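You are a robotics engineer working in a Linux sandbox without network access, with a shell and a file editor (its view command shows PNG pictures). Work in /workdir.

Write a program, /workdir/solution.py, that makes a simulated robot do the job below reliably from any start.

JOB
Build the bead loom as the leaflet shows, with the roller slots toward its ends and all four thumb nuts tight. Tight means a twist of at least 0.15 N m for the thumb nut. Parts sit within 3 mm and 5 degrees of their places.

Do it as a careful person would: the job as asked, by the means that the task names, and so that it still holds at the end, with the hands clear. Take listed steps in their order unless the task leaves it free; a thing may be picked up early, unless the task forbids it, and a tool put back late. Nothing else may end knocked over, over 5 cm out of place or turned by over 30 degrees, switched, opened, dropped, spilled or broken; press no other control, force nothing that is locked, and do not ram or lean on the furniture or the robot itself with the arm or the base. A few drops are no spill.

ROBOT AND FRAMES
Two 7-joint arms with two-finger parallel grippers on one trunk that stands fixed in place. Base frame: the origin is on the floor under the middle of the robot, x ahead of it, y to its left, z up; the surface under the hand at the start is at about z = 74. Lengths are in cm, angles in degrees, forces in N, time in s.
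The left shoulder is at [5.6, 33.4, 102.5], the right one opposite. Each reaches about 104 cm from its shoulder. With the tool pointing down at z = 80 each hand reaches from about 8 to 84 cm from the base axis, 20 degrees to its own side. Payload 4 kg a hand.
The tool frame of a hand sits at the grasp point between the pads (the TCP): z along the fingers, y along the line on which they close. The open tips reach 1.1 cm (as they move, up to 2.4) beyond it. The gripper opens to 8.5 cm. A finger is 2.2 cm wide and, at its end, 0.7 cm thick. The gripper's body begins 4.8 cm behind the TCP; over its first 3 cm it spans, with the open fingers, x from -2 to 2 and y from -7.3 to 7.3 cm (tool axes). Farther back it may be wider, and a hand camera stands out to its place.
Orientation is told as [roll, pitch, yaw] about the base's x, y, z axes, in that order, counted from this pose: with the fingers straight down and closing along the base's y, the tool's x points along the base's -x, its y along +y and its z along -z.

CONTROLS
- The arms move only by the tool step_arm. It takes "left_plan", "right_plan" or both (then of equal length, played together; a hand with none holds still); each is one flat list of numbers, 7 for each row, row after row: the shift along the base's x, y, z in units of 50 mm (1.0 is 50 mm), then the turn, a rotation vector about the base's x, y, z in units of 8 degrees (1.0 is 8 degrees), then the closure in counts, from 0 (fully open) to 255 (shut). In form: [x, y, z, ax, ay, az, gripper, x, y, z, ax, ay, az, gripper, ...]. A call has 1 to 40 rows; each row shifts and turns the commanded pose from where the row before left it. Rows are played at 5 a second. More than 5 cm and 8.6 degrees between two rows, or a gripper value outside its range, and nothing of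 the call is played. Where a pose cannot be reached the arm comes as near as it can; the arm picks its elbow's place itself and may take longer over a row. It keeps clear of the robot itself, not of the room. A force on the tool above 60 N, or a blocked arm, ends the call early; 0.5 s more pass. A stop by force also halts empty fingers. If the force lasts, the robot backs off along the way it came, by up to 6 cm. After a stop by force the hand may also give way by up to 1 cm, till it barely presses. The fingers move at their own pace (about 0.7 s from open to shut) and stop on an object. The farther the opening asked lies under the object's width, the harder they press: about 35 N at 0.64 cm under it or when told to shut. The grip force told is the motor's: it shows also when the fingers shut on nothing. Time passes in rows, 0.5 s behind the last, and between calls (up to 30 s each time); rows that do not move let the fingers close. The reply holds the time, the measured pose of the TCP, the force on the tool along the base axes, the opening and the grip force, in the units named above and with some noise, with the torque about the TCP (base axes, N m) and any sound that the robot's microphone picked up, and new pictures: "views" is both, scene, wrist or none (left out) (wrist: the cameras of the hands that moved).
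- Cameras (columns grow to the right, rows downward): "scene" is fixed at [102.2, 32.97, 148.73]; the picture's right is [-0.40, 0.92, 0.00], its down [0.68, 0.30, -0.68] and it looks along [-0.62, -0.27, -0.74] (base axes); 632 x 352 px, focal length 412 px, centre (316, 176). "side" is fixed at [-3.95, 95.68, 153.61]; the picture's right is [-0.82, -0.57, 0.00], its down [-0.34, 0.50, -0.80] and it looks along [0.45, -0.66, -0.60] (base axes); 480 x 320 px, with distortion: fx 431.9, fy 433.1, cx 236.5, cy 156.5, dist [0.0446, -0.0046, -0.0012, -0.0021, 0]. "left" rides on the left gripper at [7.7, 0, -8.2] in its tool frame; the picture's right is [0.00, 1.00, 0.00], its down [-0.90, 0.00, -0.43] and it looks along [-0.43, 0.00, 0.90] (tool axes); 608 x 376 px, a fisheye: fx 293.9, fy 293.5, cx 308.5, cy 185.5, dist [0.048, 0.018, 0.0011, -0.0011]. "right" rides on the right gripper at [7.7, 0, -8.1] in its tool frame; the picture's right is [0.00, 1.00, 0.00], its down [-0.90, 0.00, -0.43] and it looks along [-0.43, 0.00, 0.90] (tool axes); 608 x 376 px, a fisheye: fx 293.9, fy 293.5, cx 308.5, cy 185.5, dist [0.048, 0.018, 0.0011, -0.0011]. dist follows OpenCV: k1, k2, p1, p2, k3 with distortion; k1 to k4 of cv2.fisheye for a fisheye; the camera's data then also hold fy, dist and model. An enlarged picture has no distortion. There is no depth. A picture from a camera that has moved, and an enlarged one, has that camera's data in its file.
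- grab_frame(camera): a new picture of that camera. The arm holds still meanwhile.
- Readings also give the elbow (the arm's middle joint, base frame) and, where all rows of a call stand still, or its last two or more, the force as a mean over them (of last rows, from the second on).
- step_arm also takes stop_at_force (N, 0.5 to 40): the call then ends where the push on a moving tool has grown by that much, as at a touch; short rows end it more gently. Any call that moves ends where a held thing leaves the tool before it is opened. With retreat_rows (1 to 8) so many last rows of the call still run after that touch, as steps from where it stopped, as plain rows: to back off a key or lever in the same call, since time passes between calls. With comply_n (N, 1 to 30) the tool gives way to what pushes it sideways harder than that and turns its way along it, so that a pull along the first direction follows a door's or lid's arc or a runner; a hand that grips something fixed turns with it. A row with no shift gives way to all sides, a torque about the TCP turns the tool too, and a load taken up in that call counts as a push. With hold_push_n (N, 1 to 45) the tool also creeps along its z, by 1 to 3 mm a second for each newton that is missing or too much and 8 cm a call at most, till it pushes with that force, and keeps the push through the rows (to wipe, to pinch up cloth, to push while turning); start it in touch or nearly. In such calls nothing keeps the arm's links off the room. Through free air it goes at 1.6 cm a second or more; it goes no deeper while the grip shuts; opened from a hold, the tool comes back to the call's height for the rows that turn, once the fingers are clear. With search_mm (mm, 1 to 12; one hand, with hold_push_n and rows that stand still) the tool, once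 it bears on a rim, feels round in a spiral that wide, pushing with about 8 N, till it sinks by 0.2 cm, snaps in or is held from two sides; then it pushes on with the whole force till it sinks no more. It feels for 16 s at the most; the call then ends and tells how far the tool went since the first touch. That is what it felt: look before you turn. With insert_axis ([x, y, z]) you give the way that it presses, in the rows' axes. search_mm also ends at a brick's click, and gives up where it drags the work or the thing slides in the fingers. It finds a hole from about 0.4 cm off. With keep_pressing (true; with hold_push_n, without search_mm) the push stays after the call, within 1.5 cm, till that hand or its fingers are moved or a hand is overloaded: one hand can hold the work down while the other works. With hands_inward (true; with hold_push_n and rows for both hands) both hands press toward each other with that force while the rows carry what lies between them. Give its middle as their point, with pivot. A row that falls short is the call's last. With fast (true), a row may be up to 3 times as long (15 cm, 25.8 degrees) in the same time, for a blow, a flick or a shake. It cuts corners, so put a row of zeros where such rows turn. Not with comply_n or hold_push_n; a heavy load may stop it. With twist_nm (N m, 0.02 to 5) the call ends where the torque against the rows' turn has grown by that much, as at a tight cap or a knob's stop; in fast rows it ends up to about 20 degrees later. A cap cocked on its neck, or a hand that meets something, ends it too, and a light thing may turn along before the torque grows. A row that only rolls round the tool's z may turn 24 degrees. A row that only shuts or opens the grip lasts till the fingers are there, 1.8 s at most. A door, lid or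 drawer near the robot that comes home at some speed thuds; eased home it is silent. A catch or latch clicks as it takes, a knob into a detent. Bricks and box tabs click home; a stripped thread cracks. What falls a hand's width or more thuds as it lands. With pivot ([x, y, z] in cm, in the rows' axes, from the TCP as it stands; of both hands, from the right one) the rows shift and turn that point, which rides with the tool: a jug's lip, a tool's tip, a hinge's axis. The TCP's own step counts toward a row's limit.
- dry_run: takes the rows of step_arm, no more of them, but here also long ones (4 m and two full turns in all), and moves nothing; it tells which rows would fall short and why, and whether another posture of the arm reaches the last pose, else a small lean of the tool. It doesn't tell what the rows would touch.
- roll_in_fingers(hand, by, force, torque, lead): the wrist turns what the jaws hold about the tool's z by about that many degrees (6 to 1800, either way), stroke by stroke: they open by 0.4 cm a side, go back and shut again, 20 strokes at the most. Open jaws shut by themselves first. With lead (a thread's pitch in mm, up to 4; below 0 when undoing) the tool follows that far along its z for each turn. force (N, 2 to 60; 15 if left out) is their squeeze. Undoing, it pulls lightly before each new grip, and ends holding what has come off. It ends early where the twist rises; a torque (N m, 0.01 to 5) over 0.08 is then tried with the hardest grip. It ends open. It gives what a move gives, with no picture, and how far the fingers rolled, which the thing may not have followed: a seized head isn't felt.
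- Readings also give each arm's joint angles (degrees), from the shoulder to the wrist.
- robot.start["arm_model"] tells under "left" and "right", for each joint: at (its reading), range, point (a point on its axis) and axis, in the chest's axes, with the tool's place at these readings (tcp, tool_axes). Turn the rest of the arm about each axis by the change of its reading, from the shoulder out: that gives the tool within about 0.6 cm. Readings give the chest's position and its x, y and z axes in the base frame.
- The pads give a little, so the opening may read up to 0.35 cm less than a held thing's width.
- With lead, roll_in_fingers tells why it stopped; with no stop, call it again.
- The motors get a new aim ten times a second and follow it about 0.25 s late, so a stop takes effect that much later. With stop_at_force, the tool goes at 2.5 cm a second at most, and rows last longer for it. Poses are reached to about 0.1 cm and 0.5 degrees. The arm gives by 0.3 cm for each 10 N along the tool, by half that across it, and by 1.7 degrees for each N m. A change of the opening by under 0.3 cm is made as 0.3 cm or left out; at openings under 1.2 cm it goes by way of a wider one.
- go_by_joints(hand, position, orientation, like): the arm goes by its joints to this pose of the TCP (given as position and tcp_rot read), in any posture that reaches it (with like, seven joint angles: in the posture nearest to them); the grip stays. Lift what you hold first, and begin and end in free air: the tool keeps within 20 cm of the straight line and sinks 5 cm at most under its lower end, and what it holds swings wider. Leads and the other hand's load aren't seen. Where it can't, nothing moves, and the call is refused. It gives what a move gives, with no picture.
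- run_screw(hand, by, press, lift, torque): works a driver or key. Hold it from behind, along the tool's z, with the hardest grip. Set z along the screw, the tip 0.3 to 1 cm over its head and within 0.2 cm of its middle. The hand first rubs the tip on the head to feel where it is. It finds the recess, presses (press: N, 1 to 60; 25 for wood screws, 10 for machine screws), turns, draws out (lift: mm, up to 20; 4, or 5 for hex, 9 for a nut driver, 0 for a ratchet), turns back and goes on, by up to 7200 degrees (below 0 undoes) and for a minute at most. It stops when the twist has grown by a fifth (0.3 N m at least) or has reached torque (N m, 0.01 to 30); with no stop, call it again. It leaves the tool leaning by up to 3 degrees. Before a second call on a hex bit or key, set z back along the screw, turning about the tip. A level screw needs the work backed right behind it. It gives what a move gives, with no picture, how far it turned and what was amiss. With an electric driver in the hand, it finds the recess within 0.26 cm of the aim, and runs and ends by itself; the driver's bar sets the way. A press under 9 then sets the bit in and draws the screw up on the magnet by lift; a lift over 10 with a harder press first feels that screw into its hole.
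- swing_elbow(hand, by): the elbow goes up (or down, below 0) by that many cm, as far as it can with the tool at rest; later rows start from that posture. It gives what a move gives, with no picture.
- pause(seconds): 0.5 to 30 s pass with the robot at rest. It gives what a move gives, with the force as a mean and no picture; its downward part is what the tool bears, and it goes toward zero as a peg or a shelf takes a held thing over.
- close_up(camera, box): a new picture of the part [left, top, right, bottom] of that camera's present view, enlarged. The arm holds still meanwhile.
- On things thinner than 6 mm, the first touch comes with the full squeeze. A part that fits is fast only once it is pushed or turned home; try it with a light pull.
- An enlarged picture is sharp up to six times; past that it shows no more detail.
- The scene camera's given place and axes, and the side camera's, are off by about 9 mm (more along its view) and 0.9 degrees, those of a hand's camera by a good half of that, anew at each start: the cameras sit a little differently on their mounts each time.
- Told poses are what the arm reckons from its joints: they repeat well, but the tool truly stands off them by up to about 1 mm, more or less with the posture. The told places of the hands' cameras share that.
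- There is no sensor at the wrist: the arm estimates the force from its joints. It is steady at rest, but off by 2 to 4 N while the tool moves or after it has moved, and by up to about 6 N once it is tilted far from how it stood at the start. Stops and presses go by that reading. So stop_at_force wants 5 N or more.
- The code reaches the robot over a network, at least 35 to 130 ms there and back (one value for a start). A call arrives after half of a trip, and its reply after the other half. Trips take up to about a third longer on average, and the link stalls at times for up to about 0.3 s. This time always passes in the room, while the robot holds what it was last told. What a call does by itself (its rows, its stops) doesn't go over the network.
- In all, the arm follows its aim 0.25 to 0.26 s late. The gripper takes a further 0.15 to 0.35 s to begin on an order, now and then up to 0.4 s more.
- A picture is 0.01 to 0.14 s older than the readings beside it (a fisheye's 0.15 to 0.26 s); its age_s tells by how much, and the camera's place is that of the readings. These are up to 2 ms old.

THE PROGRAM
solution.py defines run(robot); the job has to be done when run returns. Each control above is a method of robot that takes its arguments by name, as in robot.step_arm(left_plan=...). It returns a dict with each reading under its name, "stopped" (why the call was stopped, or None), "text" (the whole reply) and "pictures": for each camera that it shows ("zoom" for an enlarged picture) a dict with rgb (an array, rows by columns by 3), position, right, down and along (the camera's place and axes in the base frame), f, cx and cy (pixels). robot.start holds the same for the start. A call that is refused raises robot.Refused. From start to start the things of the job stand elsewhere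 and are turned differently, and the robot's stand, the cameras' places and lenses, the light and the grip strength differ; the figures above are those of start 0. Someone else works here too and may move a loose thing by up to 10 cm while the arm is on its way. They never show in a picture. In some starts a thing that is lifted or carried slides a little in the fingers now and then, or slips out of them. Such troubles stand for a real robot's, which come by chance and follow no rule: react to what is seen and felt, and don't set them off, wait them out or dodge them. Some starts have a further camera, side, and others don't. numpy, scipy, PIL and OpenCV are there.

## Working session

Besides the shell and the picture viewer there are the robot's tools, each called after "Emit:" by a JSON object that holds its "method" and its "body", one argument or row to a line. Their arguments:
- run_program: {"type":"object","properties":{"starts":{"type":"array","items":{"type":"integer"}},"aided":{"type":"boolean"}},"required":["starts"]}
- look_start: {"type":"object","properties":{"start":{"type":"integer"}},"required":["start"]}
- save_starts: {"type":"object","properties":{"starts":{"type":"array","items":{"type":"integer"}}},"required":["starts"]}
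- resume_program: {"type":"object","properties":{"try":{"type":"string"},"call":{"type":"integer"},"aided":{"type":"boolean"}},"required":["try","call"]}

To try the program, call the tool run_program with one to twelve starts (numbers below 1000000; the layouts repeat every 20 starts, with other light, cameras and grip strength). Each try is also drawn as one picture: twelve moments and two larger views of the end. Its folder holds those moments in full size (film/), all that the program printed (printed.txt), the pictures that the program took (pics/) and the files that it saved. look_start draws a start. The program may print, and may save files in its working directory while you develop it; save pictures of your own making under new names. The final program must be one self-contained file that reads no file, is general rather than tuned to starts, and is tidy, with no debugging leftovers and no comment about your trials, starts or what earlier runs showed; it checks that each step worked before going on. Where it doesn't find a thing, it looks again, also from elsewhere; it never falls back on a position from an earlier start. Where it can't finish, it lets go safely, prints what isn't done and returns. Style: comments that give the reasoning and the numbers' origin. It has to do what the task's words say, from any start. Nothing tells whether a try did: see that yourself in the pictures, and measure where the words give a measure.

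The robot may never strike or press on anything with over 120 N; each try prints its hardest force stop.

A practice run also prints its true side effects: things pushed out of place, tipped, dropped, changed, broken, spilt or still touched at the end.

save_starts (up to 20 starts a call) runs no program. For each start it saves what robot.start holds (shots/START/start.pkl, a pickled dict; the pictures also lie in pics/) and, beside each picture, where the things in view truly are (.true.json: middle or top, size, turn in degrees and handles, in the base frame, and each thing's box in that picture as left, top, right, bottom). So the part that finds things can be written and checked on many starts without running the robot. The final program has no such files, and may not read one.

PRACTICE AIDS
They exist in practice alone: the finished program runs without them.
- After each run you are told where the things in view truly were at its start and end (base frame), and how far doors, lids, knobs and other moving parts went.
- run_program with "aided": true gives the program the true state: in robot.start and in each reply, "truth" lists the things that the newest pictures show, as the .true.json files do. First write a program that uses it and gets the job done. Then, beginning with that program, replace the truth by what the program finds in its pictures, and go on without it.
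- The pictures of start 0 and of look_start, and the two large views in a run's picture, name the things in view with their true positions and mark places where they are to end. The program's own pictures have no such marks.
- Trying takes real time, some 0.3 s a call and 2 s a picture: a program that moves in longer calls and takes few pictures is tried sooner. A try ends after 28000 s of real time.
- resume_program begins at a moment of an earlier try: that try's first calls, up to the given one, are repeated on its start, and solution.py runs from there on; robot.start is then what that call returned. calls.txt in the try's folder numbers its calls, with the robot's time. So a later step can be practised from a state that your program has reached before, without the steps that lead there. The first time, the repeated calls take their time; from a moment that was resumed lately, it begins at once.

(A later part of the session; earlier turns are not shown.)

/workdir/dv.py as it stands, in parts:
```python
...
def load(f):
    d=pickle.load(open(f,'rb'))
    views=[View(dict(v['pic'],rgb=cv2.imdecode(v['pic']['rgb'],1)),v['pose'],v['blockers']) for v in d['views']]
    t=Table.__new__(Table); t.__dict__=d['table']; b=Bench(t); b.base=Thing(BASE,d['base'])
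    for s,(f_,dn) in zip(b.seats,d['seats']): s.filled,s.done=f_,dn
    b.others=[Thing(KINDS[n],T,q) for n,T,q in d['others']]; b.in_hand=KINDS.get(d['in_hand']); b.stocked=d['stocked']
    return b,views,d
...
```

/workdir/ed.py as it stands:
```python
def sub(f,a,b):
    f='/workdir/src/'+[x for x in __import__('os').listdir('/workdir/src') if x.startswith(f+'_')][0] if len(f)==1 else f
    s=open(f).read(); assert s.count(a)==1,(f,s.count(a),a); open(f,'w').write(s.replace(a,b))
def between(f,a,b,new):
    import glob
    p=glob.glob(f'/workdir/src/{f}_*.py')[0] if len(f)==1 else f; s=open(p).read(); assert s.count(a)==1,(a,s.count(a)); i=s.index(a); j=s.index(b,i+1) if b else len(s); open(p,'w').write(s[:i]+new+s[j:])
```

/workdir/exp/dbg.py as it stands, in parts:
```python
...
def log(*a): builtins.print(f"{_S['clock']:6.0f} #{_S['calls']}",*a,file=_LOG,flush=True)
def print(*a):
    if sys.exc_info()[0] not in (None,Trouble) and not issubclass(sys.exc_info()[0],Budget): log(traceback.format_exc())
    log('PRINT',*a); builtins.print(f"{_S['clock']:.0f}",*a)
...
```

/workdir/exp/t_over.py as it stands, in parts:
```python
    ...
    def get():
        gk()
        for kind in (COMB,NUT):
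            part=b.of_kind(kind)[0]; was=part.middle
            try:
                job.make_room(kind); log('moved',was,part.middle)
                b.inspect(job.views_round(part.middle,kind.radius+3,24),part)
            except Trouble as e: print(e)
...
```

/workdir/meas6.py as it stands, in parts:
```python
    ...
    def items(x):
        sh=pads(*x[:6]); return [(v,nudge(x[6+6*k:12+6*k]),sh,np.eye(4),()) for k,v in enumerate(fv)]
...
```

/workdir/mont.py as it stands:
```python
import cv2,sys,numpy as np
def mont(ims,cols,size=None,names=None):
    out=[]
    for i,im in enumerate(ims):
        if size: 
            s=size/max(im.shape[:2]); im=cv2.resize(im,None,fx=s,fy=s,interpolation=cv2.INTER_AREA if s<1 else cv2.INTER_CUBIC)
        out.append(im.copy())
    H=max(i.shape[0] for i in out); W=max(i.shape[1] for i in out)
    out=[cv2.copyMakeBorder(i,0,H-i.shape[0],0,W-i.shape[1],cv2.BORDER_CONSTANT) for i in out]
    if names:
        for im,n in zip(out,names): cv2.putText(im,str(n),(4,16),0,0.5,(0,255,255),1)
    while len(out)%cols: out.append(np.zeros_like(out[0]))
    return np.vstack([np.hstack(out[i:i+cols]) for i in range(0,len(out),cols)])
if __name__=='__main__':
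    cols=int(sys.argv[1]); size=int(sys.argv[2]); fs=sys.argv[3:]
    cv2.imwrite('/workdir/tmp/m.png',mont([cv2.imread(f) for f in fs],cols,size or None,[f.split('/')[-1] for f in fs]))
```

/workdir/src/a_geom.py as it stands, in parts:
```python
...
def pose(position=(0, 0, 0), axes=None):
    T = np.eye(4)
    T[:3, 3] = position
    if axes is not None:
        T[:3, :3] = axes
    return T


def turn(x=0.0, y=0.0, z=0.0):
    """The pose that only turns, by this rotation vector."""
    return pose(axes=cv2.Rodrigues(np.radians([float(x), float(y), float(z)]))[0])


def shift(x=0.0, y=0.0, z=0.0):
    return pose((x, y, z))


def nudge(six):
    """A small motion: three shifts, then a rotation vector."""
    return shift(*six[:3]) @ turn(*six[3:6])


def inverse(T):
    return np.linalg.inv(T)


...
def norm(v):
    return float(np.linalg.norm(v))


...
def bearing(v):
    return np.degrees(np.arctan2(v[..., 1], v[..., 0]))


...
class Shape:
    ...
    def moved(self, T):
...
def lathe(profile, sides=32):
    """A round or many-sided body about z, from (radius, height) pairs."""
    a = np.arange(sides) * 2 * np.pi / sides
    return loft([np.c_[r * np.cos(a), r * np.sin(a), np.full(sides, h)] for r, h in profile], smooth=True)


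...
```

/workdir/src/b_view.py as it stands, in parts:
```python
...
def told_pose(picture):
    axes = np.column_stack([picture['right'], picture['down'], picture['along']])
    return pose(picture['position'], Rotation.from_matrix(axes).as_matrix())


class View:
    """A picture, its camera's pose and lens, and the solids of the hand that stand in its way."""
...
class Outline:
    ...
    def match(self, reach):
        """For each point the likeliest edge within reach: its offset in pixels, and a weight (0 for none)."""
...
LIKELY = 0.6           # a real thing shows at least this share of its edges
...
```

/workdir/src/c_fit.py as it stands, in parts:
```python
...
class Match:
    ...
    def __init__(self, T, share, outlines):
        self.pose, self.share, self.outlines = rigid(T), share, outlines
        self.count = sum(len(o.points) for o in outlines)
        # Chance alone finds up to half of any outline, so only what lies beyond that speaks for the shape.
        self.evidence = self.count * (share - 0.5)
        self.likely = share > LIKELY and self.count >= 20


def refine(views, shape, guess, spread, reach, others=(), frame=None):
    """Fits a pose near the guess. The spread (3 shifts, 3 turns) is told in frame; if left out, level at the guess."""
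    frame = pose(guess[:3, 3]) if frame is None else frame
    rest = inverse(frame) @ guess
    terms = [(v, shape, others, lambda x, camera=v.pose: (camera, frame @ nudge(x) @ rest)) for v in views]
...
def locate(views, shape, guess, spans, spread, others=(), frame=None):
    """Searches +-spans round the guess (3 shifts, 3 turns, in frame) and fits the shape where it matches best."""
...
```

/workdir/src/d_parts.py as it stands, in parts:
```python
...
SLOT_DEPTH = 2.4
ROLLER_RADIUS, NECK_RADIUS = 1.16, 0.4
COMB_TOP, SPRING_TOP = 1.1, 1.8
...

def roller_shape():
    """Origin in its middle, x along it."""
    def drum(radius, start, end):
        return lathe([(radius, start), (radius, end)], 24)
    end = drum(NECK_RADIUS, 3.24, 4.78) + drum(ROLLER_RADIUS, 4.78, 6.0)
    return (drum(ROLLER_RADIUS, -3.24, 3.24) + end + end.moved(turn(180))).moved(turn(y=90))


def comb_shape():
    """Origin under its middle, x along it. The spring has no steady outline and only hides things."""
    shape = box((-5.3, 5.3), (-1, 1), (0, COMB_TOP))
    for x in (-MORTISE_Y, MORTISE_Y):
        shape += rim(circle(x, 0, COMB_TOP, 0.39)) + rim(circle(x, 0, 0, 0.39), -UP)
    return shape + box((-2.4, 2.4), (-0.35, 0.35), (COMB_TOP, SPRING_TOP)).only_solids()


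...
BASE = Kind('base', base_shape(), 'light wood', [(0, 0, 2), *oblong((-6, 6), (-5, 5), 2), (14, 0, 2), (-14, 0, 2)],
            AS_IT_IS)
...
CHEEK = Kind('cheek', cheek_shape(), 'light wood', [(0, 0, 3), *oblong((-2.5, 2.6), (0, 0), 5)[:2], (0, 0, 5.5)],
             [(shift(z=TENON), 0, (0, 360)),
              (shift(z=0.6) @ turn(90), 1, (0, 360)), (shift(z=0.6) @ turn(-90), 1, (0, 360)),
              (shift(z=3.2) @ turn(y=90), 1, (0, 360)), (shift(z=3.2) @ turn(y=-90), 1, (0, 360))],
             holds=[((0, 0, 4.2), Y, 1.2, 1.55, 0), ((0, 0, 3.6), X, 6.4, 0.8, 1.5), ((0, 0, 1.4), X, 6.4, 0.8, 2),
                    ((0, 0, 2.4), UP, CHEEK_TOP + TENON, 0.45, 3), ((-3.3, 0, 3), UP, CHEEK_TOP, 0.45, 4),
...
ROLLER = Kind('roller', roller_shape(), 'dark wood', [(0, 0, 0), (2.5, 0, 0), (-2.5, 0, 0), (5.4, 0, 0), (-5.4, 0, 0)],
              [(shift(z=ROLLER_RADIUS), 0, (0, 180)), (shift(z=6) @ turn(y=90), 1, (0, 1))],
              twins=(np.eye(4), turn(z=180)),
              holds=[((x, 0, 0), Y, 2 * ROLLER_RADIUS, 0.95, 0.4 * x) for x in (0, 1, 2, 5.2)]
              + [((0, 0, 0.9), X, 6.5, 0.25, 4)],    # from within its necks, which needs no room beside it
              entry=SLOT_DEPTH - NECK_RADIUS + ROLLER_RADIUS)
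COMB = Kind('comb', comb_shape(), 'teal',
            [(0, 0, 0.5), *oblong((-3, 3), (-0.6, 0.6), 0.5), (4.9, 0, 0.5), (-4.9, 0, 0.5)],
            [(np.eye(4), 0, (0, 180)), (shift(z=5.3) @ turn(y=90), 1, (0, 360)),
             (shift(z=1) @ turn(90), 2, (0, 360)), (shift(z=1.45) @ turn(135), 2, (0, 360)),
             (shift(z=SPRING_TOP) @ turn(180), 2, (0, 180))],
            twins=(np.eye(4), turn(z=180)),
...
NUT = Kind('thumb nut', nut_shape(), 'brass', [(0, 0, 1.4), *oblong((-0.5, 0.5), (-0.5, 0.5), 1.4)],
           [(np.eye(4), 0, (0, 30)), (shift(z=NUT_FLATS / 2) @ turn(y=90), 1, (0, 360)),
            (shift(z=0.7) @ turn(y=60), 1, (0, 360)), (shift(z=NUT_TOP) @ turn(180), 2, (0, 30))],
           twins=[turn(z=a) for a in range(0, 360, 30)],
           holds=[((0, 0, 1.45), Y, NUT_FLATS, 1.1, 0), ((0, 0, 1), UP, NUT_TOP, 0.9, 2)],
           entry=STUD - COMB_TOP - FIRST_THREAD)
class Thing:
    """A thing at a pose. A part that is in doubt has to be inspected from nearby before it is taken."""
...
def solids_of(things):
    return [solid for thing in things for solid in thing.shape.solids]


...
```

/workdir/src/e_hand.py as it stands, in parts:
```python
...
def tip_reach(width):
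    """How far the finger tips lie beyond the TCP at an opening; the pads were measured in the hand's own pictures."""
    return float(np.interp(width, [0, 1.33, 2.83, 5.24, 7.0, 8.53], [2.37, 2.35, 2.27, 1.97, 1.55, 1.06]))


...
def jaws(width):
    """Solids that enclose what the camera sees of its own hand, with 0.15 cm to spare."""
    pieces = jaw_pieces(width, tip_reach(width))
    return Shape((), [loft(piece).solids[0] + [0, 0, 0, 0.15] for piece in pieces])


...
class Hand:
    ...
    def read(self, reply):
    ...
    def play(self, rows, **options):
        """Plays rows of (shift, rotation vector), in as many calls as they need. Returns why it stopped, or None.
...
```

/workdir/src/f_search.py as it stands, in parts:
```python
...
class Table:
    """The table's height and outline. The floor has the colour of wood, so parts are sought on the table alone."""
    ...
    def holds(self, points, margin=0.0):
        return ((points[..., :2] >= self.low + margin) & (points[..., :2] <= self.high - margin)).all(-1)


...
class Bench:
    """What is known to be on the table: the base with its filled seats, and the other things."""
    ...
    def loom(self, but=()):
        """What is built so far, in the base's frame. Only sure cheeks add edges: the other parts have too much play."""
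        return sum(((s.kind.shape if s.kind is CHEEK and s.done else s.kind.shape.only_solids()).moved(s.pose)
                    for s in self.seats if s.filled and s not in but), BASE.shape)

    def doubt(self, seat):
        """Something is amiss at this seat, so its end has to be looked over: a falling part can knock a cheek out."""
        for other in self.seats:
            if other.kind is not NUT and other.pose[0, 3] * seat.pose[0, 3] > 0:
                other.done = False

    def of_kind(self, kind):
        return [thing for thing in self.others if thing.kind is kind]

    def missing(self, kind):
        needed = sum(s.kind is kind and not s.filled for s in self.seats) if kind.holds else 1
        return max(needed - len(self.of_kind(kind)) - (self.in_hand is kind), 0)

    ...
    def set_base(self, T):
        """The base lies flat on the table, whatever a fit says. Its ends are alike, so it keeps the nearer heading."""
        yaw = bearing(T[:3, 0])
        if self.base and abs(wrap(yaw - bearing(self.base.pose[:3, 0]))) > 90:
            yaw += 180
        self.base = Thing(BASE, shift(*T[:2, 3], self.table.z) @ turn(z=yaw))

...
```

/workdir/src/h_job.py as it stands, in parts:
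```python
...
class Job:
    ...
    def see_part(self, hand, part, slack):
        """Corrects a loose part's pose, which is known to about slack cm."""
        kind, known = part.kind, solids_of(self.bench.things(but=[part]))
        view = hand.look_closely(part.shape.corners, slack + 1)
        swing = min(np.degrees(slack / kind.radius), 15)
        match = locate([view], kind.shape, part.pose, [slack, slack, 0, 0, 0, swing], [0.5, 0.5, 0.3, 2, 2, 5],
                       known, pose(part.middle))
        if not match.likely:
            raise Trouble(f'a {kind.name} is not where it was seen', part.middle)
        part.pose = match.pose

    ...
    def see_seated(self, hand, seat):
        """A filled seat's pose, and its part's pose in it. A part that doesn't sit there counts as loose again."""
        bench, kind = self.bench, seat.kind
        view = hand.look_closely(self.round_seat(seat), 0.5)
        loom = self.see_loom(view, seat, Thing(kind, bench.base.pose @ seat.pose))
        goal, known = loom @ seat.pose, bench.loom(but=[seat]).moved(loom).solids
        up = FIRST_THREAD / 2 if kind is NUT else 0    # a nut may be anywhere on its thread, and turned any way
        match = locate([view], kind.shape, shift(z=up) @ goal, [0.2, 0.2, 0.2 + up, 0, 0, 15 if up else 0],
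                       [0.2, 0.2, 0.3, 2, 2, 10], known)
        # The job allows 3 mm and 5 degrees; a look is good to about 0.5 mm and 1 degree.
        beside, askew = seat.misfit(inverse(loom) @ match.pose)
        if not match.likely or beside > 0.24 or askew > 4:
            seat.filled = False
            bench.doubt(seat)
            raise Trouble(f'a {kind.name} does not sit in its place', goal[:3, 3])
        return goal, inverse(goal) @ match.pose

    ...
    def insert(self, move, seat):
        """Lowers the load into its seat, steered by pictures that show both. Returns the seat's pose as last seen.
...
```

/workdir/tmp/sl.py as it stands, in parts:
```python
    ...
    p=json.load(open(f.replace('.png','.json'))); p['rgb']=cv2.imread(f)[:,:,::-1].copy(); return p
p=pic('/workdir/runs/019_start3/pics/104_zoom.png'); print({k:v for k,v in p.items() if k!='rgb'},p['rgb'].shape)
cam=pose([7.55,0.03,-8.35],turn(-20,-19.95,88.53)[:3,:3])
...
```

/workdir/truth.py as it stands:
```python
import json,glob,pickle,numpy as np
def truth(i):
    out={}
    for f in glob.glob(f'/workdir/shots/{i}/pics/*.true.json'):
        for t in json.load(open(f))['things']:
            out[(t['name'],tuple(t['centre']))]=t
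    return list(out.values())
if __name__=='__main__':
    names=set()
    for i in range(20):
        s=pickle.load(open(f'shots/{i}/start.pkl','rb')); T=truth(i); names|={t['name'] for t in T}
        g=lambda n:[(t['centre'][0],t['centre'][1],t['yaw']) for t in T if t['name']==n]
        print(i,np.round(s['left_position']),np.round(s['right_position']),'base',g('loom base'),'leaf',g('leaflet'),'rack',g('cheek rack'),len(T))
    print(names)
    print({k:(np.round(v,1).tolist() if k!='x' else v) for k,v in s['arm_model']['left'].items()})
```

```bash
cd /workdir; cat > tmp/rset.py <<'EOF'
import sys,re,json; sys.path.insert(0,'/workdir')
from dv import *
cv2.setNumThreads(1)
def dataset(kindname,runs=('021','022','024')):
    out=[]
    for d in sorted(sum([glob.glob(f'/workdir/runs/{r}_*') for r in runs],[])):
        try: L=open(d+'/log.txt').read().split('\n'); s=pickle.load(open(sorted(glob.glob(d+'/stock*.pkl'))[0],'rb'))
        except Exception: continue
        delta={h:inverse(told_pose(s['views'][i]['pic']))@s['views'][i]['pose'] for h,i in(('right',0),('left',4))}
        cams=[nudge(np.array(re.search(r'camera \[(.*?)\]',l)[1].split(),float)) for l in L if ' camera [' in l]
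        cam=dict(left=cams[-2],right=cams[-1]); tz=s['table']['z']; hand=None; k=0
        for i,l in enumerate(L):
            m=re.search(r'#\d+ (\w+) (left|right) ([a-z ]+) \[',l)
            if m: hand=m[2] if m[1]=='take' and m[3]==kindname else None; k=0; op=float(re.search(r'open ([\d.]+)',l)[1])
            if hand and 'see_part' in l and '  part' in L[i+1]:
                n=int(re.search(r'#(\d+)',l)[1]); f=f'{d}/pics/{n:03d}_zoom'
                if not os.path.exists(f+'.json'): continue
                pic=json.load(open(f+'.json')); pic['rgb']=cv2.imread(f+'.png')[:,:,::-1]
                P=told_pose(pic)@delta[hand]; H=P@inverse(cam[hand])
                mid=np.array(re.search(r'part \[(.*?)\]',L[i+1])[1].split(),float)
                out.append(dict(name=f'{d[-11:]} {n}',pic=pic,P=P,H=H,op=op,mid=mid,tz=tz,k=k)); k+=1
    return out
def view(e): return View(e['pic'],e['P'],jaws(round(e['op'],1)).moved(e['H']).solids)
EOF
cat > tmp/rfit.py <<'EOF'
from rset import *
D=[e for e in dataset('roller') if e['mid'][2]-e['tz']<1.45]
print(len(D))
def model(R=1.2,c=.1,x1=3.25,x2=4.75,L=6.,n=.4,Rk=None):
    def drum(a,b,r): return lathe([(r-c,a),(r,a+c),(r,b-c),(r-c,b)] if c else [(r,a),(r,b)],24)
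    end=lathe([(n,x1),(n,x2)],16)+drum(x2,L,Rk or R)
    return (drum(-x1,x1,R)+end+end.moved(turn(180))).moved(turn(y=90))
V=[]
for e in D:
    v=view(e); T=pose(e['mid'])@turn(z=bearing(e['H'][:3,1])+90)
    m=locate([v],model(1.17),T,[.4,.4,0,0,0,6],[.5,.5,.3,2,2,5],(),pose(e['mid']))
    if m.share>.7: V.append((v,m.pose,e))
print(len(V))
def test(**k):
    S=model(**k); r=[]
    for v,T,e in V:
        m=refine([v],S,T,[.5,.5,.3,2,2,5],.2)
        res=np.concatenate([np.abs(o.match(3)[0][o.match(3)[1]>0])/o.scale for o in m.outlines])
        r.append([e['k'],m.share,m.pose[2,3]-e['tz'],np.degrees(m.pose[2,0])*np.sign(m.pose[:3,0]@e['H'][:3,0]),np.median(res)*100])
    r=np.array(r)
    print(k,' | '.join(f'sh {a[:,1].mean():.3f} min {a[:,1].min():.2f} z {a[:,2].mean():.3f}±{a[:,2].std():.3f} tilt {np.median(a[:,3]):.2f}±{a[:,3].std():.2f} res {a[:,4].mean():.2f}' for a in(r[r[:,0]==0],r[r[:,0]==1])),flush=True)
if __name__=='__main__':
    test(R=1.17); test(R=1.16,c=0,x1=3.24,x2=4.78); test(R=1.2); test(R=1.2,c=.12); test(R=1.2,c=.08); test(R=1.2,c=.15); test(R=1.2,c=.12,x1=3.3,x2=4.7); test(R=1.2,c=.12,x1=3.2,x2=4.8);  test(R=1.22,c=.12); test(R=1.2,c=0)
EOF
cd tmp; OMP_NUM_THREADS=1 OPENBLAS_NUM_THREADS=1 python3 rfit.py
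```

```text
20
2/workdir/tmp/rfit.py:21: RuntimeWarning: Mean of empty slice.
  print(k,' | '.join(f'sh {a[:,1].mean():.3f} min {a[:,1].min():.2f} z {a[:,2].mean():.3f}±{a[:,2].std():.3f} tilt {np.median(a[:,3]):.2f}±{a[:,3].std():.2f} res {a[:,4].mean():.2f}' for a in(r[r[:,0]==0],r[r[:,0]==1])),flush=True)
numpy/_core/_methods.py:144: RuntimeWarning: invalid value encountered in scalar divide
  ret = ret.dtype.type(ret / rcount)
Traceback (most recent call last):
  File "/workdir/tmp/rfit.py", line 23, in <module>
    test(R=1.17); test(R=1.16,c=0,x1=3.24,x2=4.78); test(R=1.2); test(R=1.2,c=.12); test(R=1.2,c=.08); test(R=1.2,c=.15); test(R=1.2,c=.12,x1=3.3,x2=4.7); test(R=1.2,c=.12,x1=3.2,x2=4.8);  test(R=1.22,c=.12); test(R=1.2,c=0)
    ~~~~^^^^^^^^
  File "/workdir/tmp/rfit.py", line 21, in test
    print(k,' | '.join(f'sh {a[:,1].mean():.3f} min {a[:,1].min():.2f} z {a[:,2].mean():.3f}±{a[:,2].std():.3f} tilt {np.median(a[:,3]):.2f}±{a[:,3].std():.2f} res {a[:,4].mean():.2f}' for a in(r[r[:,0]==0],r[r[:,0]==1])),flush=True)
            ~~~~~~~~~~^^^^^^^^^^^^^^^^^^^^^^^^^^^^^^^^^^^^^^^^^^^^^^^^^^^^^^^^^^^^^^^^^^^^^^^^^^^^^^^^^^^^^^^^^^^^^^^^^^^^^^^^^^^^^^^^^^^^^^^^^^^^^^^^^^^^^^^^^^^^^^^^^^^^^^^^^^^^^^^^^^^^^^^^^^^^^^^^^^^^^^^^^^^^^^^^^^^^^^^
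  File "/workdir/tmp/rfit.py", line 21, in <genexpr>
    print(k,' | '.join(f'sh {a[:,1].mean():.3f} min {a[:,1].min():.2f} z {a[:,2].mean():.3f}±{a[:,2].std():.3f} tilt {np.median(a[:,3]):.2f}±{a[:,3].std():.2f} res {a[:,4].mean():.2f}' for a in(r[r[:,0]==0],r[r[:,0]==1])),flush=True)
                                                     ~~~~~~~~~~^^
ValueError: zero-size array to reduction operation minimum which has no identity
```

```bash
cd /workdir; for d in runs/021_start8 runs/022_start16 runs/024_start13 runs/024_start1; do echo $d $(ls $d/pics/*.png | wc -l) $(ls $d/pics | tail -1); done; ls runs/024_start13/pics/*zoom.png | sed 's/.*\///; s/_zoom.png//' | xargs | cut -c1-400; grep -n "close_up" runs/024_start13/calls.txt | sed -n 45,55p | xargs
```

```text
runs/021_start8 131 776_zoom.png
runs/022_start16 138 550_zoom.png
runs/024_start13 166 855_zoom.png
runs/024_start1 151 856_zoom.png
015 018 020 023 027 030 032 035 070 073 075 090 092 095 101 104 112 115 119 125 130 134 142 145 150 156 159 167 172 179 182 191 193 196 199 201 203 207 211 218 221 227 233 236 244 248 254 260 263 271 275 279 282 286 289 295 301 304 311 313 316 318 320 322 327 330 337 340 345 351 354 360 364 369 375 378 384 387 395 403 411 419 428 436 444 452 461 469 477 490 493 499 502 509 517 526 534 542 550 559 
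211:211 483.3 s close_up 214:214 516.2 s close_up 219:219 554.3 s close_up 225:225 563.4 s close_up 228:228 568.3 s close_up 235:235 578.8 s close_up 238:238 611.7 s close_up 241:241 643.7 s close_up 244:244 675.7 s close_up 247:247 707.8 s close_up 250:250 739.8 s close_up
```

```bash
cd /workdir; python3 - <<'EOF'
s=open('tmp/rset.py').read()
s=s.replace("hand=None; k=0\n","hand=None; k=0\n        files=dict(zip([int(l.split()[0]) for l in open(d+'/calls.txt') if 'close_up' in l],sorted(glob.glob(d+'/pics/*_zoom.json'),key=lambda f:int(f.split('/')[-1].split('_')[0]))))\n",1)
s=s.replace("f=f'{d}/pics/{n:03d}_zoom'","f=files.get(n,'x.json')[:-5]")
open('tmp/rset.py','w').write(s)
EOF
cd tmp; OMP_NUM_THREADS=1 OPENBLAS_NUM_THREADS=1 python3 rfit.py 2>&1 | cut -c1-220
```

```text
Traceback (most recent call last):
  File "/workdir/tmp/rfit.py", line 2, in <module>
    D=[e for e in dataset('roller') if e['mid'][2]-e['tz']<1.45]
                  ~~~~~~~^^^^^^^^^^
  File "/workdir/tmp/rset.py", line 12, in dataset
    files=dict(zip([int(l.split()[0]) for l in open(d+'/calls.txt') if 'close_up' in l],sorted(glob.glob(d+'/pics/*_zoom.json'),key=lambda f:int(f.split('/')[-1].split('_')[0]))))
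                                               ~~~~^^^^^^^^^^^^^^^^
FileNotFoundError: [Errno 2] No such file or directory: '/workdir/runs/022_start17/calls.txt'
```

```bash
cd /workdir; sed -i "s|try: L=open(d+'/log.txt')|try: open(d+'/calls.txt'); L=open(d+'/log.txt')|" tmp/rset.py; cd tmp; OMP_NUM_THREADS=1 OPENBLAS_NUM_THREADS=1 python3 rfit.py 2>&1 | cut -c1-220
```

```text
86
82
{'R': 1.17} sh 0.917 min 0.86 z 1.293±0.055 tilt 0.13±0.18 res 1.06 | sh 0.891 min 0.81 z 1.295±0.040 tilt 0.17±0.16 res 1.24
{'R': 1.16, 'c': 0, 'x1': 3.24, 'x2': 4.78} sh 0.843 min 0.69 z 1.134±0.054 tilt -0.16±0.35 res 1.30 | sh 0.729 min 0.63 z 1.189±0.062 tilt -0.44±0.49 res 1.85
{'R': 1.2} sh 0.867 min 0.76 z 1.203±0.053 tilt -0.25±0.20 res 1.29 | sh 0.874 min 0.74 z 1.224±0.037 tilt -0.04±0.16 res 0.86
{'R': 1.2, 'c': 0.12} sh 0.858 min 0.77 z 1.232±0.047 tilt -0.18±0.17 res 1.29 | sh 0.870 min 0.76 z 1.239±0.038 tilt -0.02±0.15 res 1.11
{'R': 1.2, 'c': 0.08} sh 0.798 min 0.62 z 1.142±0.071 tilt -0.47±0.36 res 1.77 | sh 0.812 min 0.70 z 1.190±0.039 tilt -0.13±0.20 res 1.44
{'R': 1.2, 'c': 0.15} sh 0.726 min 0.63 z 1.291±0.051 tilt 0.17±0.26 res 2.20 | sh 0.698 min 0.63 z 1.276±0.051 tilt 0.36±0.29 res 1.93
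{'R': 1.2, 'c': 0.12, 'x1': 3.3, 'x2': 4.7} sh 0.718 min 0.59 z 1.107±0.170 tilt -0.93±1.24 res 2.00 | sh 0.739 min 0.65 z 1.264±0.060 tilt 0.28±0.58 res 1.75
{'R': 1.2, 'c': 0.12, 'x1': 3.2, 'x2': 4.8} sh 0.722 min 0.63 z 1.135±0.092 tilt -0.78±0.63 res 1.84 | sh 0.736 min 0.68 z 1.189±0.048 tilt -0.27±0.29 res 1.52
{'R': 1.22, 'c': 0.12} sh 0.799 min 0.67 z 1.172±0.046 tilt -0.42±0.18 res 1.61 | sh 0.829 min 0.68 z 1.188±0.036 tilt -0.18±0.16 res 1.50
{'R': 1.2, 'c': 0} sh 0.787 min 0.69 z 0.987±0.083 tilt -0.86±0.57 res 1.64 | sh 0.760 min 0.64 z 1.087±0.062 tilt -0.66±0.58 res 1.71
```

```bash
cd /workdir; cat > tmp/e35.py <<'EOF'
from ed import *
between('d','def roller_shape():','def comb_shape','''def roller_shape():
    """Origin in its middle, x along it."""
    def drum(start, end):
        r = ROLLER_RADIUS
        return lathe([(r - 0.1, start), (r, start + 0.1), (r, end - 0.1), (r - 0.1, end)], 24)
    end = lathe([(NECK_RADIUS, 3.25), (NECK_RADIUS, 4.75)], 16) + drum(4.75, 6.0)
    return (drum(-3.25, 3.25) + end + end.moved(turn(180))).moved(turn(y=90))


''')
sub('d','ROLLER_RADIUS, NECK_RADIUS = 1.16, 0.4','ROLLER_RADIUS, NECK_RADIUS = 1.2, 0.4')
EOF
PYTHONPATH=. python3 tmp/e35.py
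cat > tmp/lset.py <<'EOF'
import sys,re,json; sys.path.insert(0,'/workdir')
from dv import *
cv2.setNumThreads(1)
def cases(d):
    L=open(d+'/log.txt').read().split('\n'); s=pickle.load(open(sorted(glob.glob(d+'/stock*.pkl'))[0],'rb'))
    files=dict(zip([int(l.split()[0]) for l in open(d+'/calls.txt') if 'close_up' in l],sorted(glob.glob(d+'/pics/*_zoom.json'),key=lambda f:int(f.split('/')[-1].split('_')[0]))))
    delta={h:inverse(told_pose(s['views'][i]['pic']))@s['views'][i]['pose'] for h,i in(('right',0),('left',4))}
    cams=[nudge(np.array(re.search(r'camera \[(.*?)\]',l)[1].split(),float)) for l in L if ' camera [' in l]
    cam=dict(left=cams[-2],right=cams[-1]); t=Table.__new__(Table); t.__dict__=s['table']; b=Bench(t); b.base=Thing(BASE,s['base'])
    for i,l in enumerate(L):
        if 'LOOKOVER' in l: break
        m=re.search(r'#\d+ (insert|see_seated) (left|right) .*?(cheek|roller|comb|thumb nut)@\[(.*?)\]',l)
        if m:
            mode,hand=m[1],m[2]; xy=np.array(m[4].split(),float); seat=[q for q in b.seats if q.kind.name==m[3] and norm(q.pose[:2,3]-xy)<.2][0]
            if mode=='see_seated': seat.filled=seat.done=True
        m=re.search(r'#\d+ finish (.*?)@\[(.*?)\]',l)
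        if m:
            q=[q for q in b.seats if q.kind.name==m[1] and norm(q.pose[:2,3]-np.array(m[2].split(),float))<.2][0]; q.filled=q.done=True
        m=re.search(r'take_stock \d+s base \[(.*?)\]',l)
        if m: b.set_base(nudge(np.array(m[1].split(),float)))
        if '  see_loom' in l:
            n=int(re.search(r'#(\d+)',l)[1]); f=files[n][:-5]; pic=json.load(open(f+'.json')); pic['rgb']=cv2.imread(f+'.png')[:,:,::-1]
            P=told_pose(pic)@delta[hand]; H=P@inverse(cam[hand]); k=seat.kind; w=k.holds[0][2]+(1.2 if mode=='see_seated' else 0)
            v=View(pic,P,jaws(round(w,1)).moved(H).solids); G=b.base.pose@seat.pose
            if mode=='insert': G=shift(z=(H[2,3]+H[2,2]*(tip_reach(w)-k.holds[0][3]))-(G[2,3]+k.holds[0][0][2]))@G
            yield b,v,seat,Thing(k,G),mode,n,float(re.search(r'sh ([\d.]+)',l)[1])
def within(m,slack): return np.mean(np.concatenate([np.minimum(2*o.match(max(round(slack*o.scale),2))[1],1) for o in m.outlines]))
if __name__=='__main__':
  R=[]
  for d in sys.argv[1:]:
    for b,v,seat,part,mode,n,sh in cases(d):
        m=locate([v],b.loom(but=[seat]),b.base.pose,[.5,.5,0,0,0,2],[.3,.3,.1,.1,.1,1],solids_of([part]),pose((b.base.pose@seat.pose)[:3,3]))
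        bad=('022_start15' in d and n>350) or ('022_start16' in d and n>340)
        if not bad: b.set_base(m.pose)
        R.append((d[-11:],n,mode,seat.kind.name,bad,sh,m.share,within(m,.06),within(m,.1),within(m,.15)))
  pickle.dump(R,open(f'/workdir/tmp/loom{len(sys.argv)}.pkl','wb'))
EOF
cd tmp; export OMP_NUM_THREADS=1 OPENBLAS_NUM_THREADS=1; python3 lset.py ../runs/024_start{16,17,5} & python3 lset.py ../runs/024_start{9,1} ../runs/022_start1{5,6}; wait; python3 - <<'EOF'
import pickle,numpy as np,collections
R=pickle.load(open('loom4.pkl','rb'))+pickle.load(open('loom5.pkl','rb'))
G=collections.defaultdict(list)
for r in R: G[r[2:5]].append(r[5:])
np.set_printoptions(precision=2)
for k,v in G.items():
    v=np.array(v); print(k,len(v),'min',v.min(0),'p10',np.percentile(v,10,axis=0),'max',v.max(0))
EOF
```

```text
('insert', 'cheek', False) 58 min [0.8  0.71 0.9  0.95 0.95] p10 [0.9  0.89 0.95 0.96 0.97] max [1. 1. 1. 1. 1.]
('see_seated', 'cheek', False) 32 min [0.71 0.69 0.82 0.92 0.93] p10 [0.85 0.85 0.95 0.97 0.97] max [1. 1. 1. 1. 1.]
('insert', 'roller', False) 36 min [0.73 0.74 0.87 0.87 0.92] p10 [0.82 0.8  0.91 0.91 0.96] max [0.97 0.97 0.99 0.99 1.  ]
('see_seated', 'roller', False) 24 min [0.75 0.73 0.86 0.95 0.97] p10 [0.77 0.76 0.91 0.95 0.97] max [0.94 0.94 0.98 0.99 1.  ]
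('insert', 'comb', False) 24 min [0.7  0.69 0.85 0.85 0.89] p10 [0.8  0.79 0.9  0.9  0.95] max [0.96 0.97 0.98 0.98 1.  ]
('see_seated', 'comb', False) 13 min [0.74 0.74 0.88 0.96 0.97] p10 [0.75 0.77 0.93 0.97 0.98] max [0.94 0.95 0.98 0.99 0.99]
('insert', 'thumb nut', False) 44 min [0.71 0.63 0.87 0.89 0.95] p10 [0.78 0.77 0.9  0.91 0.96] max [0.95 0.95 0.99 1.   1.  ]
('see_seated', 'thumb nut', False) 218 min [0.59 0.6  0.69 0.86 0.93] p10 [0.73 0.72 0.87 0.92 0.96] max [0.94 0.94 0.98 1.   1.  ]
('insert', 'thumb nut', True) 7 min [0.52 0.51 0.66 0.66 0.74] p10 [0.52 0.54 0.67 0.67 0.74] max [0.59 0.58 0.76 0.76 0.79]
('insert', 'roller', True) 4 min [0.52 0.48 0.5  0.5  0.51] p10 [0.53 0.49 0.52 0.52 0.53] max [0.56 0.54 0.58 0.58 0.58]
```

```bash
cd /workdir; cat > tmp/e36.py <<'EOF'
from ed import *
sub('c','''        self.likely = share > LIKELY and self.count >= 20
''','''        self.likely = share > LIKELY and self.count >= 20

    def share_within(self, slack):
        """The share of the edges that is found within slack cm: the measure for a shape whose parts have play."""
        weights = [outline.match(max(round(slack * outline.scale), 2))[1] for outline in self.outlines]
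        return np.minimum(2 * np.concatenate(weights), 1).sum() / max(self.count, 20)
''')
between('f','    def doubt(self, seat):','    def of_kind','''    def doubt(self, seat):
        """Something is amiss at this seat, so all that a falling part can knock out at its end is to be looked over.

        That is the roller, the cheeks until a comb pins them, and the comb until a nut does.
        """
        end = [s for s in self.seats if s.filled and s.pose[0, 3] * seat.pose[0, 3] > 0]
        built = [s.kind for s in end]
        loose = ROLLER, None if NUT in built else COMB if COMB in built else CHEEK
        for other in end:
            other.done &= other.kind not in loose

''')
sub('h','''        if not match.likely:
            bench.doubt(seat)
''','''        if match.share_within(0.1) < 0.72:    # the cheeks have that much play; without one, 0.6 at most is left
            bench.doubt(seat)
''')
sub('h','''        goal, known = loom @ seat.pose, bench.loom(but=[seat]).moved(loom).solids
''','''        goal, known = loom @ seat.pose, solids_of(bench.others) + bench.loom(but=[seat]).moved(loom).solids
''')
EOF
PYTHONPATH=. python3 tmp/e36.py; grep -n "PATIENCE" exp/dbg.py; cat exp/inj1.py
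```

```text
95:PATIENCE=16
SEED=1
_D.update(kinds=['cheek','roller','comb','thumb nut'],p=0.55,most=2)
def _tighten(s,hand,seat): seat.done=True
Job.tighten=_tighten
```

```bash
cd /workdir; ls; wc -l src/*; cat build.sh; ./build.sh "exp/dbg.py"; python3 -m py_compile solution.py && echo ok; python3 -m pyflakes solution.py 2>&1 | head
```

```text
build.sh
dev.py
dv.py
ed.py
exp
explib.py
m7.py
m8.py
m9.py
meas1.py
meas2.py
meas3.py
meas4.py
meas5.py
meas6.py
mont.py
old
pics
runs
sheet.py
shots
solution.py
src
start0
summ.py
td.py
tf.py
tmp
tp.py
truth.py
   227 src/a_geom.py
   133 src/b_view.py
   121 src/c_fit.py
   199 src/d_parts.py
   276 src/e_hand.py
   362 src/f_search.py
   186 src/g_plan.py
   534 src/h_job.py
  2038 total
#!/bin/bash
# usage: build.sh main.py  -> solution.py = library + main
cd /workdir; cat src/[a-y]_*.py $1 > solution.py
ok
python3.13: No module named pyflakes
```

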